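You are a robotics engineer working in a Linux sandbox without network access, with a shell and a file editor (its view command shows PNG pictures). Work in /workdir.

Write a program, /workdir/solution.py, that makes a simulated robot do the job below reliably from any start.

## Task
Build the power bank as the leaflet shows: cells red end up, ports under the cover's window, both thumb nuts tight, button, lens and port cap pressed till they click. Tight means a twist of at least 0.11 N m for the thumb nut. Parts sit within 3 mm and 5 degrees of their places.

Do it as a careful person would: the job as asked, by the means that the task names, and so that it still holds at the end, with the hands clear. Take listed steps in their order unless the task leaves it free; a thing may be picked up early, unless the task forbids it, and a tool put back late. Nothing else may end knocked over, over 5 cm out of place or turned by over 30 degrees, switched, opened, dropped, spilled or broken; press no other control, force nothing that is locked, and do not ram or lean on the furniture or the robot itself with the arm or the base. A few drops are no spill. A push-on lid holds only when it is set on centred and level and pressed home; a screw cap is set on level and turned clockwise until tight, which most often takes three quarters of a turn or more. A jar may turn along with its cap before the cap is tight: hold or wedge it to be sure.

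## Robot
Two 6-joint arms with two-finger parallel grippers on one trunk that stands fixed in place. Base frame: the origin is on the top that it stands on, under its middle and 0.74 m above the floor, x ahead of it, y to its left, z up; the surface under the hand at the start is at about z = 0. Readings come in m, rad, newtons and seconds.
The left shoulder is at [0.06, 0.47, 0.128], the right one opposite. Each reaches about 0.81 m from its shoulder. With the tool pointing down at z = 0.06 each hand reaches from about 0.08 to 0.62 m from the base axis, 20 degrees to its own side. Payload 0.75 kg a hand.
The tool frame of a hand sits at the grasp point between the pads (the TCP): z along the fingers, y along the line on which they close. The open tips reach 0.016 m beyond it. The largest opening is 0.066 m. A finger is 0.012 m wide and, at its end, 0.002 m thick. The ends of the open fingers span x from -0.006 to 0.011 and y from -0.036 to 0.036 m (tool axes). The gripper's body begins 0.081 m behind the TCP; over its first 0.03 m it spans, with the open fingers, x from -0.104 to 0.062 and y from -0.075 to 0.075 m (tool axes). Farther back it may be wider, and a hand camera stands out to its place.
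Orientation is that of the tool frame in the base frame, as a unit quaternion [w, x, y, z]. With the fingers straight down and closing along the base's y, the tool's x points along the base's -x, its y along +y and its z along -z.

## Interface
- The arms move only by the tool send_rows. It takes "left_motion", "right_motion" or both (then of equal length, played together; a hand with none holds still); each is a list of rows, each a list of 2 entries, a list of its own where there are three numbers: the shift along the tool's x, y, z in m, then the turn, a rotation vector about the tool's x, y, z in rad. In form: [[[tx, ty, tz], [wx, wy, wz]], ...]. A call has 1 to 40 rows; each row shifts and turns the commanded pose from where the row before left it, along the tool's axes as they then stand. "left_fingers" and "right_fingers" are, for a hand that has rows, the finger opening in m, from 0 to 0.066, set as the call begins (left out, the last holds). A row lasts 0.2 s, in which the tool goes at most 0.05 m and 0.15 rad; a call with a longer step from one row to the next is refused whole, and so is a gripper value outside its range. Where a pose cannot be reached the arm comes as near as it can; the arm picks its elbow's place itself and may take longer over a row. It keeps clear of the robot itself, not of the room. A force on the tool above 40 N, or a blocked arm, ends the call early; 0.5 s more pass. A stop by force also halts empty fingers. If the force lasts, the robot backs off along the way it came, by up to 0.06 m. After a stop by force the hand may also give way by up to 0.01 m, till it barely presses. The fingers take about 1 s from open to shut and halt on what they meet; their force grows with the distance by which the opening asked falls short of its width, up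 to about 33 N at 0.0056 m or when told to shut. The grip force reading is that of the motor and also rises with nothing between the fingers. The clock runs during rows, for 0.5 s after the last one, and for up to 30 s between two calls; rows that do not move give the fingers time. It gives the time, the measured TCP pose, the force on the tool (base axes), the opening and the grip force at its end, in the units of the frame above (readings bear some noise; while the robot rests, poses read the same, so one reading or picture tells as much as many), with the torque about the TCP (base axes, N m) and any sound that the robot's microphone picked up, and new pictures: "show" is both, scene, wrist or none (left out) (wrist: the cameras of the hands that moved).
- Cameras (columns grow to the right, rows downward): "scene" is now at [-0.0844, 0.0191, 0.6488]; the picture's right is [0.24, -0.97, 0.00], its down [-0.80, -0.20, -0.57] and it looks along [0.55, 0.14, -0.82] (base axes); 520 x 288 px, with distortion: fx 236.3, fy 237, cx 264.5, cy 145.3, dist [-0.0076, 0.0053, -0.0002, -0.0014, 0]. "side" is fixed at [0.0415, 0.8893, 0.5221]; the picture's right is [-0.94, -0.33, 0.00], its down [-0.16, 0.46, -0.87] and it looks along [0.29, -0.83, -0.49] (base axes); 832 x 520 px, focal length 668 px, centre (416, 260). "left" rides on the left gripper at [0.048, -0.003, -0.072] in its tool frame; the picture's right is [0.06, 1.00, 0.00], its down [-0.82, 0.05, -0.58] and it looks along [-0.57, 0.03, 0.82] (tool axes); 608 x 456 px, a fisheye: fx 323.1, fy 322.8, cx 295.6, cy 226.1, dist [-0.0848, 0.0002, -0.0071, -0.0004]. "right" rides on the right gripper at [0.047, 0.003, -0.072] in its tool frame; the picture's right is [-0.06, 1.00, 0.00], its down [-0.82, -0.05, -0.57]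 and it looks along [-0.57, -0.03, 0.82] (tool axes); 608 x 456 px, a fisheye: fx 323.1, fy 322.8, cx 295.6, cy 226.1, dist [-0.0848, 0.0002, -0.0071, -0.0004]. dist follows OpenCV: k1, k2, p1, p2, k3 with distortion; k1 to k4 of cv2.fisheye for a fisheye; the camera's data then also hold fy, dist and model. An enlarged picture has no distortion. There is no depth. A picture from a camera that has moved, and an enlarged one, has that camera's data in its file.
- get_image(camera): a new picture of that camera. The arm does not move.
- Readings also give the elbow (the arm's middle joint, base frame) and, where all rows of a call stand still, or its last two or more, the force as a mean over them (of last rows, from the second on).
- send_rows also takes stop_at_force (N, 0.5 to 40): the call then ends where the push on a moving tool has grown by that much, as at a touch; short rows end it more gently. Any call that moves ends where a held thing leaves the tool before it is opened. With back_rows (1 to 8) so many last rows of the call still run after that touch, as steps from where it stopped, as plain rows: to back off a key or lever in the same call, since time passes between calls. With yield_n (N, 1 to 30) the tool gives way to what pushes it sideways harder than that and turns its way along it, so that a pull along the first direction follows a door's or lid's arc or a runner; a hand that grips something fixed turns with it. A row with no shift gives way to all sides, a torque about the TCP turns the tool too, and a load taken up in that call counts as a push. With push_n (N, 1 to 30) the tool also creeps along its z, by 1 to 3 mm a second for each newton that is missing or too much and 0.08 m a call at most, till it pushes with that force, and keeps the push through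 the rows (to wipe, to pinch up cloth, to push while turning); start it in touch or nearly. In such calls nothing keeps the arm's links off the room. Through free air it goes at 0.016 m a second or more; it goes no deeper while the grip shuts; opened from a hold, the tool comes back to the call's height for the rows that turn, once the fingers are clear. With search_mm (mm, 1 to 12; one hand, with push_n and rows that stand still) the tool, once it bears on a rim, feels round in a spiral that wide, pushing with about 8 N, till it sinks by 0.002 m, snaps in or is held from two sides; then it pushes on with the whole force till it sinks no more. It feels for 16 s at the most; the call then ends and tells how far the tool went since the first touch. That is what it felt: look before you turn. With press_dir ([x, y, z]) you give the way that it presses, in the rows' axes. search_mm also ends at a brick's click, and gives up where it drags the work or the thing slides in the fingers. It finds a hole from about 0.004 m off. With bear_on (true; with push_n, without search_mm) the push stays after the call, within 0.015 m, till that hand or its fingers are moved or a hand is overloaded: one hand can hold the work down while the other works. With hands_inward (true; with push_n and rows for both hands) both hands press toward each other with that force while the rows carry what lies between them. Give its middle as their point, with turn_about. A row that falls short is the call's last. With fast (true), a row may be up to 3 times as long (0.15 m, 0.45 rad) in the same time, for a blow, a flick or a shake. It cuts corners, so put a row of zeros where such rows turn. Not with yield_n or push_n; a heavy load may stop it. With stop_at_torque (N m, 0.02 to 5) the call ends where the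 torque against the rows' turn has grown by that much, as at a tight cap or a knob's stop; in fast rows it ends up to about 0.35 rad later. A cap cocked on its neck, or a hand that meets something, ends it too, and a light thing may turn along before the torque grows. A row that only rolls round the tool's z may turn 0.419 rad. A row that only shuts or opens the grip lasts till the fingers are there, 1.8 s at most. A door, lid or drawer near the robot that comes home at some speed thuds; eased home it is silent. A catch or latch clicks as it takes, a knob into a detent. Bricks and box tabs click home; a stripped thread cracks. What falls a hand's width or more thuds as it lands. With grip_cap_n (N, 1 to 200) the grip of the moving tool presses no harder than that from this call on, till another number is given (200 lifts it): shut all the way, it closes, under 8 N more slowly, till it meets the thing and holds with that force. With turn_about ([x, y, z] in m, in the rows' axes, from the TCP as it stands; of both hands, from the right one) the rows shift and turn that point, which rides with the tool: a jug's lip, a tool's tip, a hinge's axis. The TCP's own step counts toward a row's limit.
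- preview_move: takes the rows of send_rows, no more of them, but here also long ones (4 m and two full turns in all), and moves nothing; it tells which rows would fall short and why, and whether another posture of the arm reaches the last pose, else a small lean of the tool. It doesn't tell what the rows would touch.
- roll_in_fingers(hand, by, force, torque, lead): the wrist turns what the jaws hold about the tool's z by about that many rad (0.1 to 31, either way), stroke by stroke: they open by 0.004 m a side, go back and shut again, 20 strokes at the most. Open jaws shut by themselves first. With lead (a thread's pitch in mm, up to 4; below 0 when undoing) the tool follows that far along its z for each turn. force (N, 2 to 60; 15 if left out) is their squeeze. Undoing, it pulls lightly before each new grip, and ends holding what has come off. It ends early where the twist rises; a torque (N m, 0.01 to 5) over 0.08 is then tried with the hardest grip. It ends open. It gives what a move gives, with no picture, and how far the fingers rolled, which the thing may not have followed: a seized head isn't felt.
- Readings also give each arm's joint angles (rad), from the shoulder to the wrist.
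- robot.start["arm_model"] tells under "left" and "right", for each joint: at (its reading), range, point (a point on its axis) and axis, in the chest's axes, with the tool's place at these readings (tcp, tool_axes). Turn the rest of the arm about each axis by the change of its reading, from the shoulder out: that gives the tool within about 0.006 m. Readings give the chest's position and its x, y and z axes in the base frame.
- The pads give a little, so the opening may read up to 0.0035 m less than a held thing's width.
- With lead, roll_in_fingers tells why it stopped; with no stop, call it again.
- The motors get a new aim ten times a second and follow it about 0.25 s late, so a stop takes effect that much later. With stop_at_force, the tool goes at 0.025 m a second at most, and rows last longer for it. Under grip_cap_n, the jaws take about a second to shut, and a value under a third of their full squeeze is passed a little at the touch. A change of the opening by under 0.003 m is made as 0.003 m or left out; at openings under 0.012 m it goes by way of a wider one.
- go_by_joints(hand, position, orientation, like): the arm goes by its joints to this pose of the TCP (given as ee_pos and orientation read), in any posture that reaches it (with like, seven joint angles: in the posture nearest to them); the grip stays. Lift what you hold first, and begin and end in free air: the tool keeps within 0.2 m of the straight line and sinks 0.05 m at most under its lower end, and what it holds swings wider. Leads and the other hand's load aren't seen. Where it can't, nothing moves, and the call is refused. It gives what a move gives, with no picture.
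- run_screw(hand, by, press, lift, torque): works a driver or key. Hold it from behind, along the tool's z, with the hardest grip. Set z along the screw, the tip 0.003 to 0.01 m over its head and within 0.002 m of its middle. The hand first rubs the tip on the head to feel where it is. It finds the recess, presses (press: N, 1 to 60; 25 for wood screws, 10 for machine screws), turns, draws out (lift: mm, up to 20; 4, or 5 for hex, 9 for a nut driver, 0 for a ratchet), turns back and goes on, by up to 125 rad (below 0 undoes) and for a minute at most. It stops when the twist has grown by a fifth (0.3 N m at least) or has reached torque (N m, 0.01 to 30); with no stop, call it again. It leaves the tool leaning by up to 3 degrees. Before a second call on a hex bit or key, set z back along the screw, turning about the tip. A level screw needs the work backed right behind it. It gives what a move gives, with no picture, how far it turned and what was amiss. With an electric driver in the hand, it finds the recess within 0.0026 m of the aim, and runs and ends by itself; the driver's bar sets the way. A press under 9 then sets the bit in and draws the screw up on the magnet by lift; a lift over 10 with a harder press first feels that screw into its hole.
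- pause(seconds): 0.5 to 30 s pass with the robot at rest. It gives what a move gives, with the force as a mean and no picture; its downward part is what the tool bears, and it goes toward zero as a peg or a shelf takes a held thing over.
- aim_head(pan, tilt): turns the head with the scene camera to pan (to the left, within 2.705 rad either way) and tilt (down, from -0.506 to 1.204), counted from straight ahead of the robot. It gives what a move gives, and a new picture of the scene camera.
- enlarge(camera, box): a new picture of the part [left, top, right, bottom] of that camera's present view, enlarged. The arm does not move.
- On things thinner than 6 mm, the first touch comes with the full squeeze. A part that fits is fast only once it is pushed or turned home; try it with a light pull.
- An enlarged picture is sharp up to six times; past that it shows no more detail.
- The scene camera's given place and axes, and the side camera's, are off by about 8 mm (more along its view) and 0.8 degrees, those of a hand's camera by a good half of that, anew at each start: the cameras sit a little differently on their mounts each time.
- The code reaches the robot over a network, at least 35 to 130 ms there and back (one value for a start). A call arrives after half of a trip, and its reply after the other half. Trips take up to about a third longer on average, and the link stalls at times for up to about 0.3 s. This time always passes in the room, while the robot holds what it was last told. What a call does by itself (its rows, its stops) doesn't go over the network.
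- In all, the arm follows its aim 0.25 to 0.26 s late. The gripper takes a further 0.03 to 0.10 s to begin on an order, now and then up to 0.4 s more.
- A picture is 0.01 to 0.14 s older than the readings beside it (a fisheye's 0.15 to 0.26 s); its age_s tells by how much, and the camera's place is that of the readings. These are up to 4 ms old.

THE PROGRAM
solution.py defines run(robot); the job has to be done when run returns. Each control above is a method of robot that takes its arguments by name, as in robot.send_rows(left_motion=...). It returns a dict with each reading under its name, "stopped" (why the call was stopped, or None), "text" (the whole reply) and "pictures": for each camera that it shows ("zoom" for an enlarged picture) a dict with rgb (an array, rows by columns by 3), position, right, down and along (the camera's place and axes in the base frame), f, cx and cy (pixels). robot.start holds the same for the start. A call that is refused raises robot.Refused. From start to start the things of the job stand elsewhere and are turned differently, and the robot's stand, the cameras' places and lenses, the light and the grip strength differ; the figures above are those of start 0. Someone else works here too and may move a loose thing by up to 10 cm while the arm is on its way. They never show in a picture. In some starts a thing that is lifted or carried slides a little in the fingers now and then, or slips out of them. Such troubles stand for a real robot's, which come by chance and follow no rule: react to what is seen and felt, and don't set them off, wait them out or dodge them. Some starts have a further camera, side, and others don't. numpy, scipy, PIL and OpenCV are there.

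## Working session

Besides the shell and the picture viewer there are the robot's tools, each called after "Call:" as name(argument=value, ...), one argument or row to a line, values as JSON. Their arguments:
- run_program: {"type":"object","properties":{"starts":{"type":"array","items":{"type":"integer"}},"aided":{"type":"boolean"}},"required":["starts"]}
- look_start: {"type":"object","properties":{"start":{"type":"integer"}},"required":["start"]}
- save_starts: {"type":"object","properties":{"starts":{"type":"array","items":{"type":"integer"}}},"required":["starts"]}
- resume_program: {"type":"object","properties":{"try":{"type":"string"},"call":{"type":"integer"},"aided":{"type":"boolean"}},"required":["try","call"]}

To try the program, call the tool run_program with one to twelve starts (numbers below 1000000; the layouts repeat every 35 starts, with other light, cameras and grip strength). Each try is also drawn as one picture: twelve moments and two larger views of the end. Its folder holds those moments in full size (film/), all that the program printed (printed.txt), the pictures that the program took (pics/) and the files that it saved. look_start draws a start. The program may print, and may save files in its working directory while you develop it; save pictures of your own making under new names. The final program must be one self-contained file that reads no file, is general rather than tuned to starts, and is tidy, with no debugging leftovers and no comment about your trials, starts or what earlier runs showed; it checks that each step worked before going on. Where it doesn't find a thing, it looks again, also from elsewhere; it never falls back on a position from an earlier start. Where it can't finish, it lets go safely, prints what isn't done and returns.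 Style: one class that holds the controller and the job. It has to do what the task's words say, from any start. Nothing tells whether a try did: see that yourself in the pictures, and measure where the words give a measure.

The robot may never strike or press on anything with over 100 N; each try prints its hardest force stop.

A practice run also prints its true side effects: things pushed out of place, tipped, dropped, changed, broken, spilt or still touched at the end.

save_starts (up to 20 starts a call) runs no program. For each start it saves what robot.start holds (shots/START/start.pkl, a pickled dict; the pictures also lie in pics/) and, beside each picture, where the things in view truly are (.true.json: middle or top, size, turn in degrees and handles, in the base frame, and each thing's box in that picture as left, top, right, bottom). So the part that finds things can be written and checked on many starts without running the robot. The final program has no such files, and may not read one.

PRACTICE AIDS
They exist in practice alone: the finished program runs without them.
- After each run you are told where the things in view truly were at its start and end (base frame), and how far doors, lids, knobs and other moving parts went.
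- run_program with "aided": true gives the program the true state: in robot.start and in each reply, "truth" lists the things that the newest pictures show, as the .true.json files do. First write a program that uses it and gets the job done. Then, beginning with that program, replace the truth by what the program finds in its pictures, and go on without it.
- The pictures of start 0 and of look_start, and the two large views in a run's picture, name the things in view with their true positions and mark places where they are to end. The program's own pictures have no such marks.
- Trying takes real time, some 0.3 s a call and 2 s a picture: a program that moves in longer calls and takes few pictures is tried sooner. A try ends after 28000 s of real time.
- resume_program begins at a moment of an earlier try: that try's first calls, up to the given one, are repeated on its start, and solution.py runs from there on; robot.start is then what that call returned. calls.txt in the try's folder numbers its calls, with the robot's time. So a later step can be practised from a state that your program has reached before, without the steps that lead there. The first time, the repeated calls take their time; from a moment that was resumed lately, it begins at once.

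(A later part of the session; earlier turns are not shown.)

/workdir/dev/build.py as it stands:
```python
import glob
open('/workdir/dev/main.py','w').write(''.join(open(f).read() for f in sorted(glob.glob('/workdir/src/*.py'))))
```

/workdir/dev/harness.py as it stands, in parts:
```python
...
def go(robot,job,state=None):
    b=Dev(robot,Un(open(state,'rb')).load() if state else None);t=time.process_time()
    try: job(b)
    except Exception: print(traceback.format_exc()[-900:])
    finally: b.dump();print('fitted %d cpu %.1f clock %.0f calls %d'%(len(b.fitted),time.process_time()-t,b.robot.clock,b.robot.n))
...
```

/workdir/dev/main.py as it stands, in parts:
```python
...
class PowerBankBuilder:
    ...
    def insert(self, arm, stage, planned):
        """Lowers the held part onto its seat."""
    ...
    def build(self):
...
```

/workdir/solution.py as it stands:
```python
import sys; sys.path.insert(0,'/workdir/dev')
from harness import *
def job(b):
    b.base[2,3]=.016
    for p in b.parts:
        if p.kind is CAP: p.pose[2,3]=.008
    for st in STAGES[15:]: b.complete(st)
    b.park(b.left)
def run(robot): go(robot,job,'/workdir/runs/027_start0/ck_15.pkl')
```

```bash
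cd /workdir && cat src/f_hand.py
```

```text
    # ---- fine moves

    def line_up(self, arm, pose, point, above=0.0, length=0.0, tolerance=0.55 * MM):
        """Stops the tool so that the shoulder alone, in lowering it by above, brings its point onto that of the pose.

        The heavy joints stick and slip, so the wrist takes out what they miss. Length is how far
        from the point a turn about the vertical matters.
        """
        goal = self.joints(arm, pose)
        slope = slopes(lambda q: self.tool(arm, q) @ frame(point), goal)[1]
        slope *= np.array([1, 1, 1, 0.02, 0.02, length + 0.005])[:, None]
        lift = np.eye(6)[1] * above / slope[2, 1]
        self.follow(arm, [(arm.q + goal + lift) / 2] + [goal + lift] * 2)
        change = np.zeros(6)
        for attempt in range(8):
            self.nudge(arm, change, shake=True)
            off = arm.q - goal
            off[1] -= slope[2] @ off / slope[2, 1]
            miss = np.linalg.norm((slope @ off)[[0, 1, 5]])
            height = slope[2] @ (arm.q - goal) - above
            self.note("line", attempt, 1000 * (slope @ off)[[0, 1, 5]], round(1000 * height, 1))
            if miss < tolerance * (1 + 0.1 * attempt) and abs(height) < max(MM, min(0.4 * above, 4 * MM)):
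                return
            change, fine = np.zeros(6), [1, 3, 4, 5][:3 + (length > 0)]
            change[fine] = np.linalg.lstsq(slope[:, fine], slope @ (goal + lift - arm.q), rcond=None)[0]
            tilt = np.linalg.norm(slope[3:5] @ (goal + lift - arm.q - change)) / 0.02
            change[1] *= abs(height) > max(0.7 * MM, min(0.3 * above, 3 * MM))
            if tilt > 0.018 + 0.004 * attempt:
                change = goal + lift - arm.q

    def nudge(self, arm, change, rows=2, shake=False, **options):
        """Turns some joints a little and lets the others rest."""
        heavy, wrist = np.array([0, 1, 1, 0, 0, 0], bool), SHAKE[0] > 0
        turned = (np.abs(change) > 0.0007) | wrist
        start, before = arm.q, self.lag(arm, arm.q)
        arm.way = np.where(turned, np.sign(change), arm.way * ~heavy) * ~wrist
        aim = self.lag(arm, start) + np.where(heavy, start, arm.aim - before)
        offsets = SHAKE if shake else np.zeros((rows + 1, 6))
        reply = self.send(arm, [aim + change * turned * min((row + 1) / rows, 1) + offset for row, offset in enumerate(offsets)], **options)
        self.note("   nudge", 1000 * change, 1000 * (arm.q - start))
        return reply

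    def lower(self, arm, depth, **options):
        """Lowers the tool by the shoulder alone."""
        slope = slopes(lambda q: self.tool(arm, q), arm.q)[1]
        return self.nudge(arm, -np.eye(6)[1] * depth / slope[2, 1], 2 + int(depth / (4 * MM)), **options)

    def lift(self, arm, height, pace=0.008):
        self.move(arm, self.within_reach(arm, shifted(self.tool(arm), z=height)), pace=pace, free=False)

    def fingers(self, arm, opening, **options):
        return self.send(arm, [arm.aim], opening, **options)

    # ---- taking and leaving

    def pick(self, plan):
        """Measures the part once more, takes it and lifts it."""
        arm, part, kind = plan.arm, plan.part, plan.part.kind
        arm.plan, part.sure = plan, False
        self.travel(arm, shifted(plan.start @ plan.grip, z=0.03), fingers=kind.width + 2 * GAPE)
        wide, spread = self.look(arm), (0.004, 0.004, 0.0003, 0.004, 0.004, 0.08)
        rough = fit([wide], kind.edges, plan.start, spread, 3 * MM)
        view = self.close_look(arm, wide, carried(rough.pose, kind.skin))
        found = fit([view], kind.edges, rough.pose, spread, 1 * MM)
        self.note("measure", kind.name, 1000 * gap(plan.start, found.pose), round(rough.share, 2), round(found.share, 2))
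        self.fits.append((self.robot.n, kind.name, found.pose, view.pose))
        if found.share < 0.45:
            raise Mishap("it is no longer where it was seen")
        plan.start = part.pose = found.pose
        pose = part.pose @ plan.grip
        self.line_up(arm, pose, PAD, 0.018, tolerance=1 * MM)
        self.lower(arm, self.tool(arm)[2, 3] - pose[2, 3])
        self.note("at grip", 1000 * step(pose, self.tool(arm)))
        reply = self.fingers(arm, 0, grip_cap_n=kind.squeeze if kind.squeeze < 33 else 200)
        self.note("shut", arm.width, reply[arm.name + "_grasp_force"], 1000 * step(pose, self.tool(arm)))
        if not kind.width - 4 * MM < arm.width < kind.width + 2 * MM:
            raise Mishap("the fingers did not close on it")
        off = carried(inverse(self.tool(arm)) @ pose, PAD) - PAD
        arm.held, arm.grip_width = shifted(inverse(plan.grip), off[0], 0, off[2]), arm.width
        self.lift(arm, 0.025)

    def measure_held(self, arm, wide):
        """Measures how the part lies in the fingers, in which it may have slid or swung."""
        kind, tool = arm.plan.part.kind, self.tool(arm)
        pose, spread = tool @ arm.held, (0.001, 0.001, 0.001, 0.02, 0.02, 0.02)
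        view = self.close_look(arm, wide, np.vstack([carried(shifted(pose, z=slide), kind.skin) for slide in (0, -0.008)]))
        found = fit([view], kind.edges, pose, spread, 1.5 * MM)
        slides = np.array([(0, 0, -3), (0, 0, -6), (0, 0, -9), (3, 0, -2), (-3, 0, -2), (0, 3, -2), (0, -3, -2), (0, 0, 3)]) * MM
        swings = [tool @ frame(PAD, (0, angle * DEG, 0)) @ frame(-PAD) @ arm.held for angle in (-4, 4, -9, 9, -15, 15, -22, 22)]
        for start in [shifted(pose, *slide) for slide in slides] + swings:
            other = fit([view], kind.edges, start, spread, 2 * MM)
            if other.share > found.share + 0.06:
                found = other
        self.note("held", kind.name, 1000 * gap(pose, found.pose), round(found.share, 2), "from plan", 1000 * step(inverse(arm.plan.grip), inverse(tool) @ found.pose))
        self.fits.append((self.robot.n, kind.name, found.pose, view.pose))
        if found.share > 0.45:
            arm.held = inverse(tool) @ found.pose
        return found.share > 0.45

    def safe_height(self, arm):
        """The tool's height at which the held part passes over the rods."""
        lowest = carried(self.tool(arm) @ arm.held, arm.plan.part.kind.skin)[:, 2].min()
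        return max(ROD_TOP + 0.025 + self.tool(arm)[2, 3] - lowest, 0.17 + 0.05 * (self.tool(arm)[2, 2] > -0.9))

    def set_down(self, arm, place):
        """Leaves the held part at a place on the table."""
        self.travel(arm, shifted(place @ inverse(arm.held), z=0.025), self.safe_height(arm))
        self.measure_held(arm, self.look(arm))
        pose = place @ inverse(arm.held)
        self.line_up(arm, pose, arm.held[:3, 3], 0.016, tolerance=1.2 * MM)
        self.lower(arm, self.tool(arm)[2, 3] - pose[2, 3] + 0.5 * MM)
        self.note("set", 1000 * gap(place, self.tool(arm) @ arm.held), arm.force)
        self.release(arm)

    def release(self, arm):
        part = arm.plan.part
        part.pose, arm.held = settled(part.kind, self.tool(arm) @ arm.held), None
        self.fingers(arm, part.kind.width + 2 * RELEASE)
        self.lift(arm, 0.03, 0.012)
        arm.plan = None

    # ---- fitting

    def measure_stack(self, view, guide):
        """Takes the stack's pose from a guide, if that shows well; the stack has some play."""
        for part in self.fitted:
            if part.kind is NUT or part.kind in SNAPPING:
                conceal([view], carried(part.pose, part.kind.skin * 1.1))
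        found = fit([view], guide, self.base, (0.001, 0.001, 0.0001, 1e-4, 1e-4, 0.012), 2.5 * MM)
        self.note("stack", 1000 * step(frame(BASE), found.pose), round(found.share, 2), found.count)
        self.fits.append((self.robot.n, ([s.guide for s in STAGES] + [guide]).index(guide), found.pose, view.pose))
        return found.pose if found.share > 0.65 and found.count > 15 else self.base

    def measure_guide(self, arm, guide, wide):
        edges = placed(self.base, guide(carried(inverse(self.base), wide.pose[:3, 3])))
        view = self.close_look(arm, wide, edges[:, :3])
        conceal([view], carried(self.tool(arm) @ arm.held, arm.plan.part.kind.skin * 1.05))
        return self.measure_stack(view, guide)

    def off_seat(self, arm, seat):
        """How far the held part is to the side of a seat, and how far above it."""
        off = gap(seat, self.tool(arm) @ arm.held)
        return np.hypot(*off[:2]), off[2]

    def overlook(self, arm, stage, seat):
        """The tool's pose over a seat from which the camera sees the guide beside the held part."""
        pose = shifted(seat, z=stage.entry + max(0.02, stage.crowd + 0.012)) @ inverse(arm.held)
        return shifted(pose, *(-pose[:2, 0] * stage.kind.half[0] * (stage.kind.round and stage.kind is not CELL)))

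    def aim_at(self, arm, stage, seat, aside):
        """Measures the held part and its guide, lines them up, and gives the seat's measured pose."""
        kind, wide = stage.kind, self.look(arm)
        if not self.measure_held(arm, wide):
            raise Mishap("it has shifted in the fingers")
        if stage.guide:
            seat = self.measure_guide(arm, stage.guide, wide) @ inverse(self.base) @ seat
        mouth, point = shifted(seat, *aside, stage.entry) @ inverse(arm.held), arm.held[:3, 3]
        if stage.crowd:
            self.line_up(arm, shifted(mouth, z=stage.crowd), point, 0.006, tolerance=1 * MM)
        self.line_up(arm, mouth, point, 0.005, kind.half[1] * (not kind.round))
        return seat

    def insert(self, arm, stage, planned):
        """Lowers the held part onto its seat."""
        inside = -0.5 * min(stage.entry, 0.007)
        self.travel(arm, self.overlook(arm, stage, planned), self.safe_height(arm))
        for aside in SEEK:
            seat = self.aim_at(arm, stage, planned, aside)
            mouth, end = shifted(seat, z=stage.entry), shifted(seat, z=stage.drop)
            self.lower(arm, self.off_seat(arm, mouth)[1] + 0.007)
            self.note("in", 1000 * gap(mouth, self.tool(arm) @ arm.held), arm.force)
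            for turn in (0.6, -0.6, -0.6, 0.6) * (stage.kind is NUT):
                if self.off_seat(arm, mouth)[1] > inside:
                    self.roll(arm, arm.aim[5] + turn)
            side, height = self.off_seat(arm, mouth)
            if side < 3 * MM and height < inside:
                if self.off_seat(arm, end)[1] > 2.5 * MM:
                    self.move(arm, end @ inverse(arm.held), pace=0.006, free=False)
                self.note("down", 1000 * gap(end, self.tool(arm) @ arm.held), arm.force, arm.width)
                side, height = self.off_seat(arm, end)
                if side < 3 * MM and height < 3 * MM:
                    return
            self.note("JAM")
            self.lift(arm, 0.01 + stage.crowd - self.off_seat(arm, mouth)[1])
            self.move(arm, self.overlook(arm, stage, planned))
        raise Mishap("it does not go in")

    def roll(self, arm, angle, pace=0.14, **options):
        """Turns the last joint alone to an angle (a lower one is clockwise), and gives the twist that it then bears."""
        count = int(abs(angle - arm.aim[5]) / pace) + 1
        reply = self.send(arm, np.linspace(arm.aim, np.r_[arm.aim[:5], angle], count + 1)[1:], **options)
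        self.note("roll %.2f" % arm.q[5], 1000 * self.tool(arm)[:3, 3], arm.force, reply[arm.name + "_ft_torque"], arm.width)
        return reply[arm.name + "_ft_torque"][2], reply["stopped"]

    def screw(self, arm, seat):
        """Runs a nut down stroke by stroke, nips it up in small steps, and tells whether its twist showed it tight."""
        pose, idle, tight = shifted(seat, z=1 * MM) @ SCREWING.pose, [0.04], False
        pose = self.tool(arm, np.r_[self.joints(arm, pose)[:5], STROKE[0]])
        self.travel(arm, shifted(pose, z=0.03), height=0.16, fingers=NUT.width + 2 * RELEASE)
        self.line_up(arm, pose, PAD * UP, 0.018)
        self.lower(arm, self.tool(arm)[2, 3] - pose[2, 3])
        for _ in range(12):
            if np.linalg.norm(gap(pose, self.tool(arm))[:3]) > 1.5 * MM:
                self.line_up(arm, pose, PAD * UP, tolerance=0.9 * MM)
            self.nudge(arm, np.zeros(6))
            self.fingers(arm, 0, grip_cap_n=200)
            if abs(arm.width - NUT.width) > 3 * MM:
                break
            twist, stopped = self.roll(arm, STROKE[1], stop_at_torque=0.08)
            if stopped:
                twists = [self.roll(arm, arm.aim[5] - 0.06)[0] for _ in range(3)]
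                while len(twists) < 8 and np.mean(twists[-3:]) < np.median(idle) + 1.5 * TIGHT:
                    twists.append(self.roll(arm, arm.aim[5] - 0.06)[0])
                tight = np.mean(twists[-3:]) > np.median(idle) + TIGHT
                break
            idle.append(twist)
            self.fingers(arm, NUT.width + 2 * RELEASE)
            self.roll(arm, STROKE[0], pace=0.4)
        self.fingers(arm, NUT.width + 2 * RELEASE)
        self.lift(arm, 0.03, 0.012)
        return tight

    def press(self, arm, kind, place):
        """Presses on a part with the shut fingers, ever harder till it clicks."""
        tip, clicks = np.array([PAD[0], 0, 0.0165]), self.clicks
        pose = place @ grip(kind.height, 0, pad=tip).pose
        self.travel(arm, shifted(pose, z=0.025), height=0.16, fingers=0, grip_cap_n=200)
        self.line_up(arm, pose, tip, 0.008)
        self.lower(arm, self.tool(arm)[2, 3] - pose[2, 3] + 2 * MM)
        touching = arm.aim
        self.note("touch", 1000 * gap(pose, self.tool(arm)), arm.force)
        yielding = -slopes(lambda q: self.tool(arm, q) @ frame(-HAND * UP), arm.q)[1][2] / STIFFNESS
        for force in PUSHES:
            if self.clicks == clicks and not arm.adrift:
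                self.send(arm, np.linspace(arm.aim, touching + force * yielding, 3)[1:])
                self.note("push", force, 1000 * gap(pose, self.tool(arm)), arm.force)
        if not arm.adrift:
            self.send(arm, np.linspace(arm.aim, touching, 4)[1:])
        self.lift(arm, 0.03, 0.012)

    def inspect(self, stage):
        """Looks at the stack from above and gives the pose of the part that was put on, if it shows there."""
        arm, kind = self.left, stage.kind
        for place, yaw, lean in OVERVIEWS:
            self.travel(arm, tool_pose(BASE + place, yaw * DEG, lean * DEG), height=0.16, fingers=OPEN)
            view = self.close_look(arm, self.look(arm), carried(self.base, skin(rectangle(0.03, 0.06), 0.04, 0.11, 0.05)))
            seat = self.base @ stage.seat
            found = max((fit([view], kind.edges, shifted(seat, z=height), (0.001, 0.001, 0.002, 0.02, 0.02, 0.02), 2.5 * MM)
                         for height in (0, 0.005, 0.01)), key=lambda guess: guess.share)
            self.fits.append((self.robot.n, kind.name, found.pose, view.pose))
            covered = any(part.kind is COVER for part in self.fitted) or kind is COVER
            view.any_step = 0.0 if covered else 0.5
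            self.base = self.measure_stack(view, cover_guide if covered else rod_edges)
            self.note("inspect", kind.name, 1000 * gap(self.base @ stage.seat, found.pose), round(found.share, 2))
            if found.share > 0.5:
                return found.pose
        return None

    def secure(self, part, stage, clicks):
        """Tightens or presses a part that is put on, where it needs that, and tells whether it is then in its place."""
        arm, kind, tight = self.left, part.kind, False
        for attempt in range(4):
            pose = self.inspect(stage)
            seat = self.base @ stage.seat
            part.pose = seat if pose is None else pose
            off, upright = gap(seat, part.pose), shifted(seat, *gap(seat, part.pose)[:3])
            if np.hypot(*off[:2]) > 2.5 * MM or tilt_of(part.pose) > 4.5 * DEG:
                return False
            if kind is NUT and not tight:
                tight = attempt < 3 and self.screw(arm, shifted(seat, *off[:2]))
            elif kind in SNAPPING and self.clicks == clicks:
                if attempt < 3:
                    self.press(arm, kind, upright)
            else:
                return off[2] < 3 * MM
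        raise Unfinished(f"the {kind.name} does not " + ("get tight" if kind is NUT else "click"))

    # ---- the job

    def carry_out(self, plan):
        """Makes one planned move and tells whether it fitted the part."""
        arm, part, stage = plan.arm, plan.part, plan.stage
        self.note("PLAN", arm.name, part.kind.name, "fit" if stage else "shift", round(plan.rating * 1000, 1), "alpha %.0f" % (180 - tilt_of(plan.grip) / DEG), 1000 * plan.start[:3, 3], 1000 * plan.end[:3, 3], "tilts %.0f %.0f" % (180 - tilt_of(plan.start @ plan.grip) / DEG, 180 - tilt_of(plan.end @ plan.grip) / DEG))
        upright = tilt_of(part.pose) < 20 * DEG
        self.pick(plan)
        if stage is None:
            self.set_down(arm, plan.end)
            if not upright:
                self.parts = [other for other in self.parts if other is not part]
                self.parts += filter(None, [self.examine(part.kind, part.pose)])
            return False
        clicks = self.clicks
        self.insert(arm, stage, shifted(plan.end, z=-stage.drop))
        self.release(arm)
        if not self.secure(part, stage, clicks):
            self.note("JAM: not in place")
            return False
        self.parts = [other for other in self.parts if other is not part]
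        self.fitted.append(part)
        return True

    def let_go(self):
        """Puts back what a hand still holds, and lifts the hand clear."""
        for arm in self.arms:
            try:
                if arm.held is not None:
                    self.set_down(arm, arm.plan.start)
            except Mishap:
                pass
            if arm.plan:
                self.fingers(arm, arm.plan.part.kind.width + 2 * GAPE)
                self.lift(arm, 0.03)
                arm.plan = None

    def complete(self, stage):
        mishaps = []
        for _ in range(12):
            try:
                if not any(part.kind is stage.kind for part in self.parts):
                    raise Mishap("it is not to be seen")
                if self.carry_out(self.plan(stage)):
                    return
            except Mishap as mishap:
                self.note("MISHAP", mishap)
                mishaps.append(mishap)
                self.let_go()
                if len(mishaps) == 5:
                    break
                self.survey(SWEEPS[:len(mishaps)])
        raise Unfinished(f"{stage.kind.name}: {mishaps[-1] if mishaps else 'the hand cannot take it'}")

    def prepare(self):
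        for pan, tilt in ((0.25, 0.96), (0.5, 0.9), (0.0, 0.9)):
            self.read(self.robot.aim_head(pan=pan, tilt=tilt))
            if self.find_mat():
                break
            for arm in self.arms:
                self.park(arm)
        else:
            raise Unfinished("the kit's mat is not to be seen")
        for arm in self.arms[::-1]:
            self.calibrate(arm)
        self.survey(SWEEPS[:1])

    def build(self):
        try:
            self.prepare()
            for stage in STAGES:
                self.complete(stage)
            print("The power bank is built.")
        except (Unfinished, Mishap, self.robot.Refused) as trouble:
            print(f"Stopped: {trouble}. Not fitted:", ", ".join(stage.kind.name for stage in STAGES[len(self.fitted):]))
            self.let_go()
        for arm in self.arms:
            self.park(arm)


def run(robot):
    PowerBankBuilder(robot).build()
```

```bash
cd /workdir && python3 dev/build.py && cat > dev/wrap.py <<'EOF'
import sys; sys.path.insert(0,'/workdir/dev')
from harness import *
def job(b): b.build()
def run(robot): go(robot,job)
EOF
cp dev/wrap.py solution.py && cat dev/lg.sh && free -m && df -h /workdir | tail -1 && du -sh runs
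```

```text
#!/bin/bash
grep -v nudge /workdir/runs/$1/log.txt | cut -c1-${2:-150} | awk '/ line /{l=$0;next}{if(l)print l;l="";print}'
               total        used        free      shared  buff/cache   available
Mem:            3984         259        3805          13          88        3725
Swap:              0           0           0
/dev/vda        252G  2.7G   79G   4% /
1.1G	runs
```

Call:
run_program(
  starts=[37,38,39,40,41,43],
)

```text
start 37: the program ran to its end; ended at 1552 s after 972 calls; force stops 0; side effects: none; picture: runs/037_start37/film.png
truly, at the start (base frame, m): cell cage middle [0.404, 0.213, 0.028], turned 177.0 degrees; cell middle [0.248, 0.44, 0.041], turned -90.0 degrees; cell middle [0.248, 0.39, 0.041], turned -90.0 degrees; cell middle [0.248, 0.34, 0.041], turned -90.0 degrees; cell middle [0.248, 0.29, 0.041], turned -90.0 degrees; cell middle [0.3, 0.44, 0.041], turned -90.0 degrees; cell middle [0.3, 0.39, 0.041], turned -90.0 degrees; cell middle [0.3, 0.34, 0.041], turned -90.0 degrees; cell middle [0.342, 0.291, 0.041], turned 179.0 degrees; contact plate middle [0.251, 0.01, 0.022], turned -90.0 degrees; spacer middle [0.29, -0.136, 0.014], turned 154.0 degrees; spacer middle [0.212, -0.114, 0.014], turned 161.0 degrees; charger board middle [0.331, 0.01, 0.026], turned -90.0 degrees; orange case middle [0.451, 0.405, 0.054], turned 107.0 degrees; top cover middle [0.418, 0.01, 0.026], turned -90.0 degrees; thumb nut middle [0.209, -0.076, 0.015], turned -87.0 degrees
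truly, at the end (base frame, m): cell cage middle [0.307, 0.169, 0.036], turned 89.0 degrees; cell middle [0.296, 0.138, 0.048], turned -94.0 degrees; cell middle [0.317, 0.159, 0.048], turned -145.0 degrees; cell middle [0.296, 0.159, 0.048], turned -102.0 degrees; cell middle [0.317, 0.137, 0.048], turned -167.0 degrees; cell middle [0.318, 0.201, 0.048], turned -151.0 degrees; cell middle [0.318, 0.18, 0.048], turned -168.0 degrees; cell middle [0.297, 0.201, 0.048], turned -171.0 degrees; cell middle [0.297, 0.18, 0.048], turned 151.0 degrees; contact plate middle [0.307, 0.169, 0.083], turned -91.0 degrees; spacer middle [0.306, 0.117, 0.091], turned -148.0 degrees; spacer middle [0.308, 0.221, 0.091], turned -24.0 degrees; charger board middle [0.307, 0.17, 0.103], turned -91.0 degrees; orange case middle [0.307, 0.169, 0.062], turned 89.0 degrees; top cover middle [0.307, 0.17, 0.113], turned -91.0 degrees; thumb nut middle [0.308, 0.222, 0.119], turned -60.0 degrees
519 stage 11 JAM
The power bank is built.
fitted 20 cpu 69.7 clock 1552 calls 972

start 38: the program ran to its end; ended at 1905 s after 1165 calls; force stops 0; side effects: none; picture: runs/037_start38/film.png
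truly, at the start (base frame, m): cell cage middle [0.418, 0.32, 0.028], turned -90.0 degrees; cell middle [0.248, 0.49, 0.041], turned -90.0 degrees; cell middle [0.248, 0.44, 0.041], turned -90.0 degrees; cell middle [0.248, 0.39, 0.041], turned -90.0 degrees; cell middle [0.248, 0.34, 0.041], turned -90.0 degrees; cell middle [0.3, 0.49, 0.041], turned -90.0 degrees; cell middle [0.3, 0.44, 0.041], turned -90.0 degrees; cell middle [0.3, 0.39, 0.041], turned -90.0 degrees; cell middle [0.297, 0.304, 0.041], turned 79.0 degrees; contact plate middle [0.251, 0.06, 0.022], turned -90.0 degrees; spacer middle [0.337, -0.098, 0.006], turned -16.0 degrees; spacer middle [0.329, -0.053, 0.014], turned -91.0 degrees; charger board middle [0.331, 0.06, 0.026], turned -90.0 degrees; orange case middle [0.413, 0.455, 0.054], turned -90.0 degrees; top cover middle [0.418, 0.06, 0.026], turned -90.0 degrees; thumb nut middle [0.264, -0.077, 0.015], turned 41.0 degrees
truly, at the end (base frame, m): cell cage middle [0.308, 0.22, 0.036], turned -91.0 degrees; cell middle [0.297, 0.188, 0.048], turned -118.0 degrees; cell middle [0.297, 0.209, 0.048], turned -131.0 degrees; cell middle [0.319, 0.209, 0.048], turned -166.0 degrees; cell middle [0.32, 0.252, 0.048], turned -148.0 degrees; cell middle [0.318, 0.188, 0.048], turned 146.0 degrees; cell middle [0.298, 0.231, 0.048], turned -106.0 degrees; cell middle [0.319, 0.23, 0.048], turned -171.0 degrees; cell middle [0.299, 0.252, 0.048], turned -154.0 degrees; contact plate middle [0.308, 0.22, 0.083], turned -91.0 degrees; spacer middle [0.307, 0.168, 0.091], turned -25.0 degrees; spacer middle [0.309, 0.272, 0.091], turned 92.0 degrees; charger board middle [0.308, 0.22, 0.103], turned -91.0 degrees; orange case middle [0.308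, 0.219, 0.062], turned -91.0 degrees; top cover middle [0.308, 0.22, 0.113], turned -91.0 degrees; thumb nut middle [0.309, 0.272, 0.119], turned 26.0 degrees
228 stage 2 MISHAP it slipped out of the fingers
976 stage 17 JAM
1075 stage 19 JAM
1090 stage 19 JAM
1106 stage 19 JAM
1120 stage 19 JAM
1132 stage 19 JAM
The power bank is built.
fitted 20 cpu 99.2 clock 1905 calls 1165

start 39: the program ran to its end; ended at 2006 s after 1266 calls; force stops 1, the hardest at 40 N; side effects: none; picture: runs/037_start39/film.png
truly, at the start (base frame, m): cell cage middle [0.418, 0.27, 0.028], turned -90.0 degrees; cell middle [0.248, 0.44, 0.041], turned -90.0 degrees; cell middle [0.248, 0.39, 0.041], turned -90.0 degrees; cell middle [0.214, 0.327, 0.041], turned 3.0 degrees; cell middle [0.224, 0.279, 0.041], turned -63.0 degrees; cell middle [0.3, 0.44, 0.041], turned -90.0 degrees; cell middle [0.3, 0.39, 0.041], turned -90.0 degrees; cell middle [0.3, 0.34, 0.041], turned -90.0 degrees; cell middle [0.289, 0.271, 0.041], turned 90.0 degrees; contact plate middle [0.251, 0.01, 0.022], turned -90.0 degrees; spacer middle [0.337, -0.085, 0.014], turned 3.0 degrees; spacer middle [0.226, -0.148, 0.006], turned -120.0 degrees; charger board middle [0.331, 0.01, 0.026], turned -90.0 degrees; orange case middle [0.413, 0.405, 0.054], turned -90.0 degrees; top cover middle [0.418, 0.01, 0.026], turned -90.0 degrees; thumb nut middle [0.297, -0.135, 0.015], turned -8.0 degrees
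truly, at the end (base frame, m): cell cage middle [0.309, 0.169, 0.036], turned -90.0 degrees; cell middle [0.32, 0.179, 0.048], turned -170.0 degrees; cell middle [0.298, 0.137, 0.048], turned -87.0 degrees; cell middle [0.298, 0.158, 0.048], turned 9.0 degrees; cell middle [0.299, 0.179, 0.048], turned -79.0 degrees; cell middle [0.32, 0.201, 0.048], turned -161.0 degrees; cell middle [0.319, 0.137, 0.048], turned 168.0 degrees; cell middle [0.319, 0.158, 0.048], turned -149.0 degrees; cell middle [0.298, 0.201, 0.048], turned 33.0 degrees; contact plate middle [0.309, 0.169, 0.083], turned -90.0 degrees; spacer middle [0.309, 0.221, 0.091], turned 22.0 degrees; spacer middle [0.309, 0.117, 0.091], turned -158.0 degrees; charger board middle [0.309, 0.169, 0.103], turned -90.0 degrees; orange case middle [0.309, 0.169, 0.062], turned -90.0 degrees; top cover middle [0.309, 0.168, 0.113], turned -90.0 degrees; thumb nut middle [0.309, 0.117, 0.119], turned -44.0 degrees
265 stage 3 JAM
606 stage 13 JAM
621 stage 13 JAM
636 stage 13 JAM
651 stage 13 JAM
666 stage 13 JAM
681 stage 13 JAM
683 stage 13 MISHAP it does not go in
746 stage 13 MISHAP the fingers did not close on it
The power bank is built.
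fitted 20 cpu 80.4 clock 2006 calls 1266

start 40: the program ran to its end; ended at 2020 s after 1302 calls; force stops 0; side effects: none; picture: runs/037_start40/film.png
truly, at the start (base frame, m): cell cage middle [0.418, 0.27, 0.028], turned -90.0 degrees; cell middle [0.215, 0.432, 0.041], turned 95.0 degrees; cell middle [0.248, 0.39, 0.041], turned -90.0 degrees; cell middle [0.248, 0.34, 0.041], turned -90.0 degrees; cell middle [0.285, 0.263, 0.041], turned -109.0 degrees; cell middle [0.3, 0.44, 0.041], turned -90.0 degrees; cell middle [0.3, 0.39, 0.041], turned -90.0 degrees; cell middle [0.3, 0.34, 0.041], turned -90.0 degrees; cell middle [0.329, 0.26, 0.041], turned 176.0 degrees; contact plate middle [0.251, 0.01, 0.022], turned -90.0 degrees; spacer middle [0.225, -0.074, 0.014], turned -112.0 degrees; spacer middle [0.209, -0.115, 0.014], turned 72.0 degrees; charger board middle [0.331, 0.01, 0.026], turned -90.0 degrees; orange case middle [0.413, 0.405, 0.054], turned -90.0 degrees; top cover middle [0.418, 0.01, 0.026], turned -90.0 degrees; thumb nut middle [0.305, -0.127, 0.015], turned 5.0 degrees
truly, at the end (base frame, m): cell cage middle [0.307, 0.171, 0.036], turned -91.0 degrees; cell middle [0.317, 0.16, 0.048], turned 10.0 degrees; cell middle [0.296, 0.139, 0.048], turned -72.0 degrees; cell middle [0.297, 0.16, 0.048], turned -102.0 degrees; cell middle [0.297, 0.181, 0.048], turned -133.0 degrees; cell middle [0.318, 0.139, 0.048], turned 158.0 degrees; cell middle [0.318, 0.181, 0.048], turned -162.0 degrees; cell middle [0.318, 0.202, 0.048], turned -131.0 degrees; cell middle [0.297, 0.202, 0.048], turned 12.0 degrees; contact plate middle [0.307, 0.171, 0.083], turned -90.0 degrees; spacer middle [0.308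, 0.222, 0.091], turned 33.0 degrees; spacer middle [0.307, 0.119, 0.091], turned 48.0 degrees; charger board middle [0.308, 0.17, 0.103], turned -91.0 degrees; orange case middle [0.307, 0.17, 0.062], turned -91.0 degrees; top cover middle [0.307, 0.171, 0.113], turned -91.0 degrees; thumb nut middle [0.308, 0.223, 0.119], turned -44.0 degrees
520 stage 13 MISHAP it is no longer where it was seen
846 stage 16 JAM
866 stage 16 JAM
1019 stage 17 JAM
1035 stage 17 JAM
1045 stage 17 JAM
1057 stage 17 JAM
1069 stage 17 JAM
1079 stage 17 JAM
1081 stage 17 MISHAP it does not go in
1200 stage 18 JAM
The power bank is built.
fitted 20 cpu 61.2 clock 2020 calls 1302

start 41: the program ran to its end; ended at 1384 s after 941 calls; force stops 0; side effects: none; picture: runs/037_start41/film.png
truly, at the start (base frame, m): cell cage middle [0.418, 0.27, 0.028], turned -90.0 degrees; cell middle [0.239, 0.469, 0.041], turned -2.0 degrees; cell middle [0.248, 0.39, 0.041], turned -90.0 degrees; cell middle [0.248, 0.34, 0.041], turned -90.0 degrees; cell middle [0.278, 0.305, 0.041], turned -134.0 degrees; cell middle [0.337, 0.469, 0.041], turned 103.0 degrees; cell middle [0.3, 0.39, 0.041], turned -90.0 degrees; cell middle [0.3, 0.34, 0.041], turned -90.0 degrees; cell middle [0.328, 0.28, 0.041], turned 5.0 degrees; contact plate middle [0.251, 0.01, 0.022], turned -90.0 degrees; spacer middle [0.232, -0.115, 0.014], turned -130.0 degrees; spacer middle [0.327, -0.103, 0.014], turned 163.0 degrees; charger board middle [0.331, 0.01, 0.026], turned -90.0 degrees; orange case middle [0.413, 0.405, 0.054], turned -90.0 degrees; top cover middle [0.418, 0.01, 0.026], turned -90.0 degrees; thumb nut middle [0.293, -0.136, 0.015], turned -106.0 degrees
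truly, at the end (base frame, m): cell cage middle [0.309, 0.169, 0.036], turned -90.0 degrees; cell middle [0.319, 0.138, 0.048], turned -128.0 degrees; cell middle [0.319, 0.18, 0.048], turned -169.0 degrees; cell middle [0.298, 0.138, 0.048], turned -74.0 degrees; cell middle [0.298, 0.202, 0.048], turned 146.0 degrees; cell middle [0.319, 0.159, 0.048], turned 9.0 degrees; cell middle [0.319, 0.201, 0.048], turned -169.0 degrees; cell middle [0.298, 0.18, 0.048], turned 177.0 degrees; cell middle [0.298, 0.159, 0.048], turned -1.0 degrees; contact plate middle [0.309, 0.169, 0.083], turned -90.0 degrees; spacer middle [0.309, 0.222, 0.091], turned -111.0 degrees; spacer middle [0.265, 0.025, 0.014], turned 112.0 degrees; charger board middle [0.331, 0.01, 0.026], turned -90.0 degrees; orange case middle [0.413, 0.405, 0.054], turned -90.0 degrees; top cover middle [0.418, 0.01, 0.026], turned -90.0 degrees; thumb nut middle [0.293, -0.136, 0.015], turned -106.0 degrees
530 stage 11 MISHAP the fingers did not close on it
593 stage 11 MISHAP the fingers did not close on it
700 stage 11 MISHAP the fingers did not close on it
807 stage 11 MISHAP the fingers did not close on it
938 stage 11 MISHAP the fingers did not close on it
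Stopped: spacer: the fingers did not close on it. Not fitted: spacer, board, case, cover, thumb nut, thumb nut, button, lens, port cap
fitted 11 cpu 88.2 clock 1384 calls 941

start 43: the program ran to its end; ended at 2037 s after 1304 calls; force stops 0; side effects: none; picture: runs/037_start43/film.png
truly, at the start (base frame, m): cell cage middle [0.448, 0.253, 0.028], turned -65.0 degrees; cell middle [0.26, 0.516, 0.041], turned 142.0 degrees; cell middle [0.248, 0.44, 0.041], turned -90.0 degrees; cell middle [0.248, 0.39, 0.041], turned -90.0 degrees; cell middle [0.248, 0.34, 0.041], turned -90.0 degrees; cell middle [0.3, 0.49, 0.041], turned -90.0 degrees; cell middle [0.332, 0.442, 0.041], turned 93.0 degrees; cell middle [0.3, 0.39, 0.041], turned -90.0 degrees; cell middle [0.3, 0.34, 0.041], turned -90.0 degrees; contact plate middle [0.251, 0.06, 0.022], turned -90.0 degrees; spacer middle [0.275, -0.097, 0.006], turned 125.0 degrees; spacer middle [0.238, -0.105, 0.006], turned -176.0 degrees; charger board middle [0.331, 0.06, 0.026], turned -90.0 degrees; orange case middle [0.413, 0.455, 0.054], turned -90.0 degrees; top cover middle [0.418, 0.06, 0.026], turned -90.0 degrees; thumb nut middle [0.336, -0.075, 0.015], turned -62.0 degrees
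truly, at the end (base frame, m): cell cage middle [0.308, 0.22, 0.036], turned 89.0 degrees; cell middle [0.297, 0.209, 0.048], turned 95.0 degrees; cell middle [0.318, 0.23, 0.048], turned -169.0 degrees; cell middle [0.297, 0.188, 0.048], turned -85.0 degrees; cell middle [0.319, 0.251, 0.048], turned -147.0 degrees; cell middle [0.318, 0.209, 0.048], turned 173.0 degrees; cell middle [0.297, 0.252, 0.048], turned -20.0 degrees; cell middle [0.318, 0.188, 0.048], turned 165.0 degrees; cell middle [0.298, 0.23, 0.048], turned -102.0 degrees; contact plate middle [0.308, 0.219, 0.083], turned -91.0 degrees; spacer middle [0.307, 0.168, 0.091], turned 100.0 degrees; spacer middle [0.308, 0.272, 0.091], turned 1.0 degrees; charger board middle [0.308, 0.22, 0.103], turned -91.0 degrees; orange case middle [0.307, 0.22, 0.062], turned -91.0 degrees; top cover middle [0.308, 0.219, 0.113], turned -90.0 degrees; thumb nut middle [0.307, 0.167, 0.119], turned 74.0 degrees
1020 stage 19 MISHAP there is no room for the fingers
1057 stage 19 MISHAP there is no room for the fingers
1139 stage 19 MISHAP there is no room for the fingers
1221 stage 19 MISHAP there is no room for the fingers
1303 stage 19 MISHAP there is no room for the fingers
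Stopped: port cap: there is no room for the fingers. Not fitted: port cap
fitted 19 cpu 118.7 clock 2037 calls 1304
```

```bash
cd /workdir; ls runs/037_start37; cat runs/037_start37/printed.txt | tail -5; ls runs/037_start37/film
```

```text
calls.txt
ck_1.pkl
ck_10.pkl
ck_11.pkl
ck_12.pkl
ck_13.pkl
ck_14.pkl
ck_15.pkl
ck_16.pkl
ck_17.pkl
ck_18.pkl
ck_19.pkl
ck_2.pkl
ck_20.pkl
ck_3.pkl
ck_4.pkl
ck_5.pkl
ck_6.pkl
ck_7.pkl
ck_8.pkl
ck_9.pkl
dev.pkl
film
film.png
log.txt
pics
printed.txt
solution.py
519 stage 11 JAM
The power bank is built.
fitted 20 cpu 69.7 clock 1552 calls 972
00_0s.png
01_36s.png
02_74s.png
03_137s.png
04_238s.png
05_372s.png
06_511s.png
07_702s.png
08_865s.png
09_1078s.png
10_1259s.png
11_1552s.png
```

View /workdir/runs/037_start37/film.png

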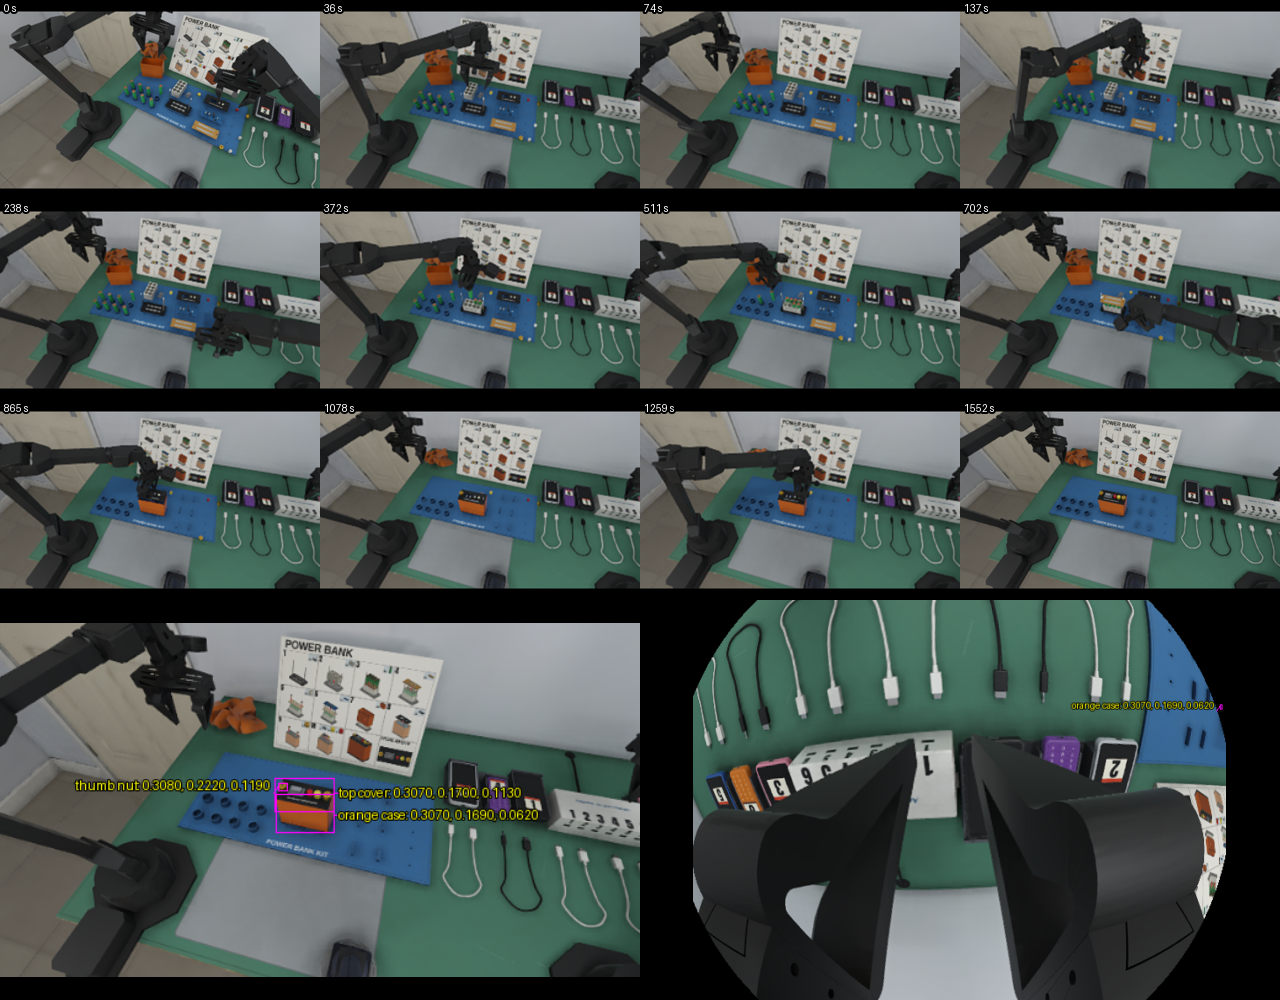

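```bash
cd /workdir && dev/lg.sh 037_start41 200 | awk '/== 11/{f=1} f' | head -90
```

```text
== 11: call 494 clock 732 cpu 41
494   level [np.float64(-1.3)]
494   level [np.float64(3.3)]
494 PLAN right spacer shift 3.3 alpha 8 [ 326.61 -103.36    8.  ] [270. -60.   8.] tilts 8 8
499 measure spacer [-0.15  0.04  0.81 -5.9   3.99 -1.24] 1.0 1.0
502 line 1 [0.38 0.67 0.01] 0.5
503 at grip [-0.18  0.03  1.    3.66 -5.23 -3.22]
504 shut 0.0105 23.8 [ 0.02  0.11  1.88  3.43 -3.56 -3.14]
509 held spacer [ -0.29   0.01  -0.07 -22.73  12.59   0.02] 0.96 from plan [ 0.25  0.41  1.79 25.98  0.51  0.03]
511 line 0 [ 0.27  0.91 -0.  ] 0.3
512 set [ 0.44  1.49  1.3   6.93 -3.88 -1.4 ] [-0.8 -3.8  6.6]
514   level [np.float64(3.7)]
514 PLAN left spacer fit 3.7 alpha 0 [270.4  -58.58   8.  ] [308.22 117.85  84.84] tilts 0 0
519 measure spacer [ 0.86  0.54  0.66 -6.74 -0.34 -1.25] 1.0 1.0
528 line 7 [ 1.56 -3.33 -0.02] 9.0
529 at grip [  8.44  -3.52  -2.07  -4.07 -17.45   3.84]
530 shut 0.0 17.9 [  8.5   -3.6   -1.99  -3.94 -17.2    3.79]
530 MISHAP the fingers did not close on it
577 identify spacer [273.5 -52.   13.8] ['spac t2 y70 z14 0.88 94', 'spac t178 y-111 z14 0.88 94', 'spac t85 y83 z14 0.46 -8', 'spac t92 y131 z14 0.47 -8', 'spac t91 y136 z14 0.47 -8']
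577 survey case 413 405 54 y-0 t0; cover 418 10 22 y0 t0; board 331 10 20 y-0 t0; port cap 396 190 16 y170 t0; button 431 -92 14 y-114 t0; lens 402 128 14 y-9 t0; thumb nut 293 -136 14 y-63 t0; thumb 
577   level [np.float64(3.8)]
577 PLAN left spacer fit 3.8 alpha 0 [273.67 -52.92   8.  ] [308.22 117.85  84.84] tilts 0 0
582 measure spacer [ 0.79  0.21  0.81  2.34 -7.19  1.4 ] 0.95 1.0
591 line 7 [ 2.15 -5.18  0.  ] 8.4
592 at grip [-0.9  11.62 -8.73 -8.82 -1.14  0.47]
593 shut 0.0 17.7 [-0.76 10.58 -0.7   3.95 -0.29  0.42]
593 MISHAP the fingers did not close on it
684 identify spacer [266.  -41.5  13.8] ['spac t2 y78 z14 0.92 104', 'spac t178 y-112 z14 0.90 100', 'spac t87 y-50 z14 0.47 -8', 'spac t92 y130 z14 0.46 -10', 'spac t85 y89 z14 0.44 -14']
684 survey case 413 405 54 y-0 t0; cover 418 10 22 y0 t0; board 331 10 21 y-0 t0; port cap 396 190 16 y170 t0; button 431 -92 14 y-114 t0; lens 402 128 14 y-9 t0; thumb nut 293 -136 14 y-63 t0; thumb 
684   level [np.float64(3.8)]
684 PLAN left spacer fit 3.8 alpha 0 [266.33 -42.12   8.  ] [308.22 117.85  84.84] tilts 0 0
689 measure spacer [0.8  0.32 0.74 6.06 1.83 1.57] 1.0 1.0
698 line 7 [-3.85 -5.55 -0.06] -0.8
699 at grip [ -8.24  -6.04   0.64  -1.59 -18.01  14.35]
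700 shut 0.0 19.3 [ -8.88  -6.26   1.23  -0.54 -18.13  14.81]
700 MISHAP the fingers did not close on it
791 identify spacer [255.5 -40.   13.8] ['spac t3 y131 z15 0.65 36', 'spac t177 y-49 z15 0.65 36', 'spac t85 y-48 z14 0.52 4', 'spac t96 y131 z14 0.51 2', 'spac t87 y90 z14 0.43 -18']
791 survey case 413 405 54 y-0 t0; cover 418 10 22 y-0 t0; board 331 10 21 y-0 t0; port cap 396 190 16 y170 t0; button 431 -92 14 y-114 t0; lens 402 128 14 y-9 t0; thumb nut 293 -136 14 y-63 t0; thumb
791   level [np.float64(1.8)]
791 PLAN left spacer fit 1.8 alpha 0 [254.65 -39.29   8.  ] [308.22 117.85  84.84] tilts 0 0
796 measure spacer [ 1.05 -0.02  0.74  6.65 -0.28 -0.64] 1.0 1.0
805 line 7 [ 2.26 -4.94  0.09] -0.9
806 at grip [ -8.98   5.14  -0.49  30.03 -10.1  -15.58]
807 shut 0.0 18.8 [ -8.98   5.14  -0.4   30.07 -10.02 -15.59]
807 MISHAP the fingers did not close on it
898 identify spacer [257.  -38.5  13.8] ['spac t3 y131 z15 0.65 36', 'spac t178 y-49 z15 0.63 32', 'spac t89 y-49 z15 0.47 -8', 'spac t91 y131 z15 0.46 -10', 'spac t86 y89 z15 0.44 -14']
898 survey case 413 405 54 y-0 t0; cover 418 10 22 y-0 t0; board 331 10 21 y-0 t0; port cap 396 190 16 y170 t0; button 431 -92 14 y-114 t0; lens 402 128 14 y-9 t0; thumb nut 293 -136 14 y-63 t0; thumb
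898   level [np.float64(0.3)]
898   level [np.float64(0.4)]
898 PLAN right spacer shift 0.4 alpha 0 [257.21 -37.85   8.  ] [270.  10.   8.] tilts 0 0
902 measure spacer [-0.06 -0.66  0.76 -7.44  1.35  1.72] 1.0 1.0
908 line 4 [0.31 0.81 0.03] -1.6
909 at grip [-2.71 -0.48 -0.61 -4.41 18.97 -4.58]
910 shut 0.0105 24.5 [-1.37 -0.07  2.02 -8.95 30.93 -4.49]
915 held spacer [-0.2   0.34 -0.12  9.48  1.09 -0.04] 0.96 from plan [ 0.35  0.9   1.78 -7.65 -5.7  -0.01]
919 line 2 [0.25 1.36 0.01] 1.0
920 set [ 0.63  1.68  0.65 -8.33 -3.71  2.5 ] [ -7.1 -16.2   1.3]
922   level [np.float64(3.8)]
922 PLAN left spacer fit 3.8 alpha 0 [270.59  11.76   8.  ] [308.22 117.85  84.84] tilts 0 0
927 measure spacer [ 0.88  0.46  0.76  6.48  3.54 -1.17] 1.0 1.0
936 line 7 [ 1.69 -3.68 -0.11] 5.5
937 at grip [ -9.37  -0.54  -2.71 -32.56  -7.85  21.01]
938 shut 0.0 16.5 [ -9.48  -0.69  -1.91 -32.18  -6.76  21.05]
938 MISHAP the fingers did not close on it
```

```bash
cd /workdir && dev/lg.sh 037_start43 300 | grep -n survey | head -3; dev/lg.sh 037_start43 200 | awk '/== 19/{f=1} f' | head -30
```

```text
8:162 survey case 413 405 54 y-0 t0; cage 448 203 28 y25 t0; cover 418 10 22 y0 t0; plate 251 10 22 y0 t0; board 331 10 20 y-0 t0; cell 248 290 40 y57 t0; cell 300 290 40 y86 t0; cell 260 466 40 y81 t0; cell 248 340 40 y56 t0; cell 248 390 40 y154 t0; cell 300 340 40 y27 t0; cell 332 392 40 y46 t0; ce
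403:1057 survey port cap 380 180 16 y11 t0
407:1139 survey port cap 380 180 16 y11 t0
== 19: call 1020 clock 1716 cpu 109
1020   level [np.float64(-10.9)]
1020   level [np.float64(-10.9)]
1020 MISHAP there is no room for the fingers
1057 survey port cap 380 180 16 y11 t0
1057   level [np.float64(-10.9)]
1057   level [np.float64(-10.9)]
1057 MISHAP there is no room for the fingers
1139 survey port cap 380 180 16 y11 t0
1139   level [np.float64(-10.9)]
1139   level [np.float64(-10.9)]
1139 MISHAP there is no room for the fingers
1221 survey port cap 380 180 16 y11 t0
1221   level [np.float64(-10.9)]
1221   level [np.float64(-10.9)]
1221 MISHAP there is no room for the fingers
1303 survey port cap 380 180 16 y11 t0
1303   level [np.float64(-10.9)]
1303   level [np.float64(-10.9)]
1303 MISHAP there is no room for the fingers
```

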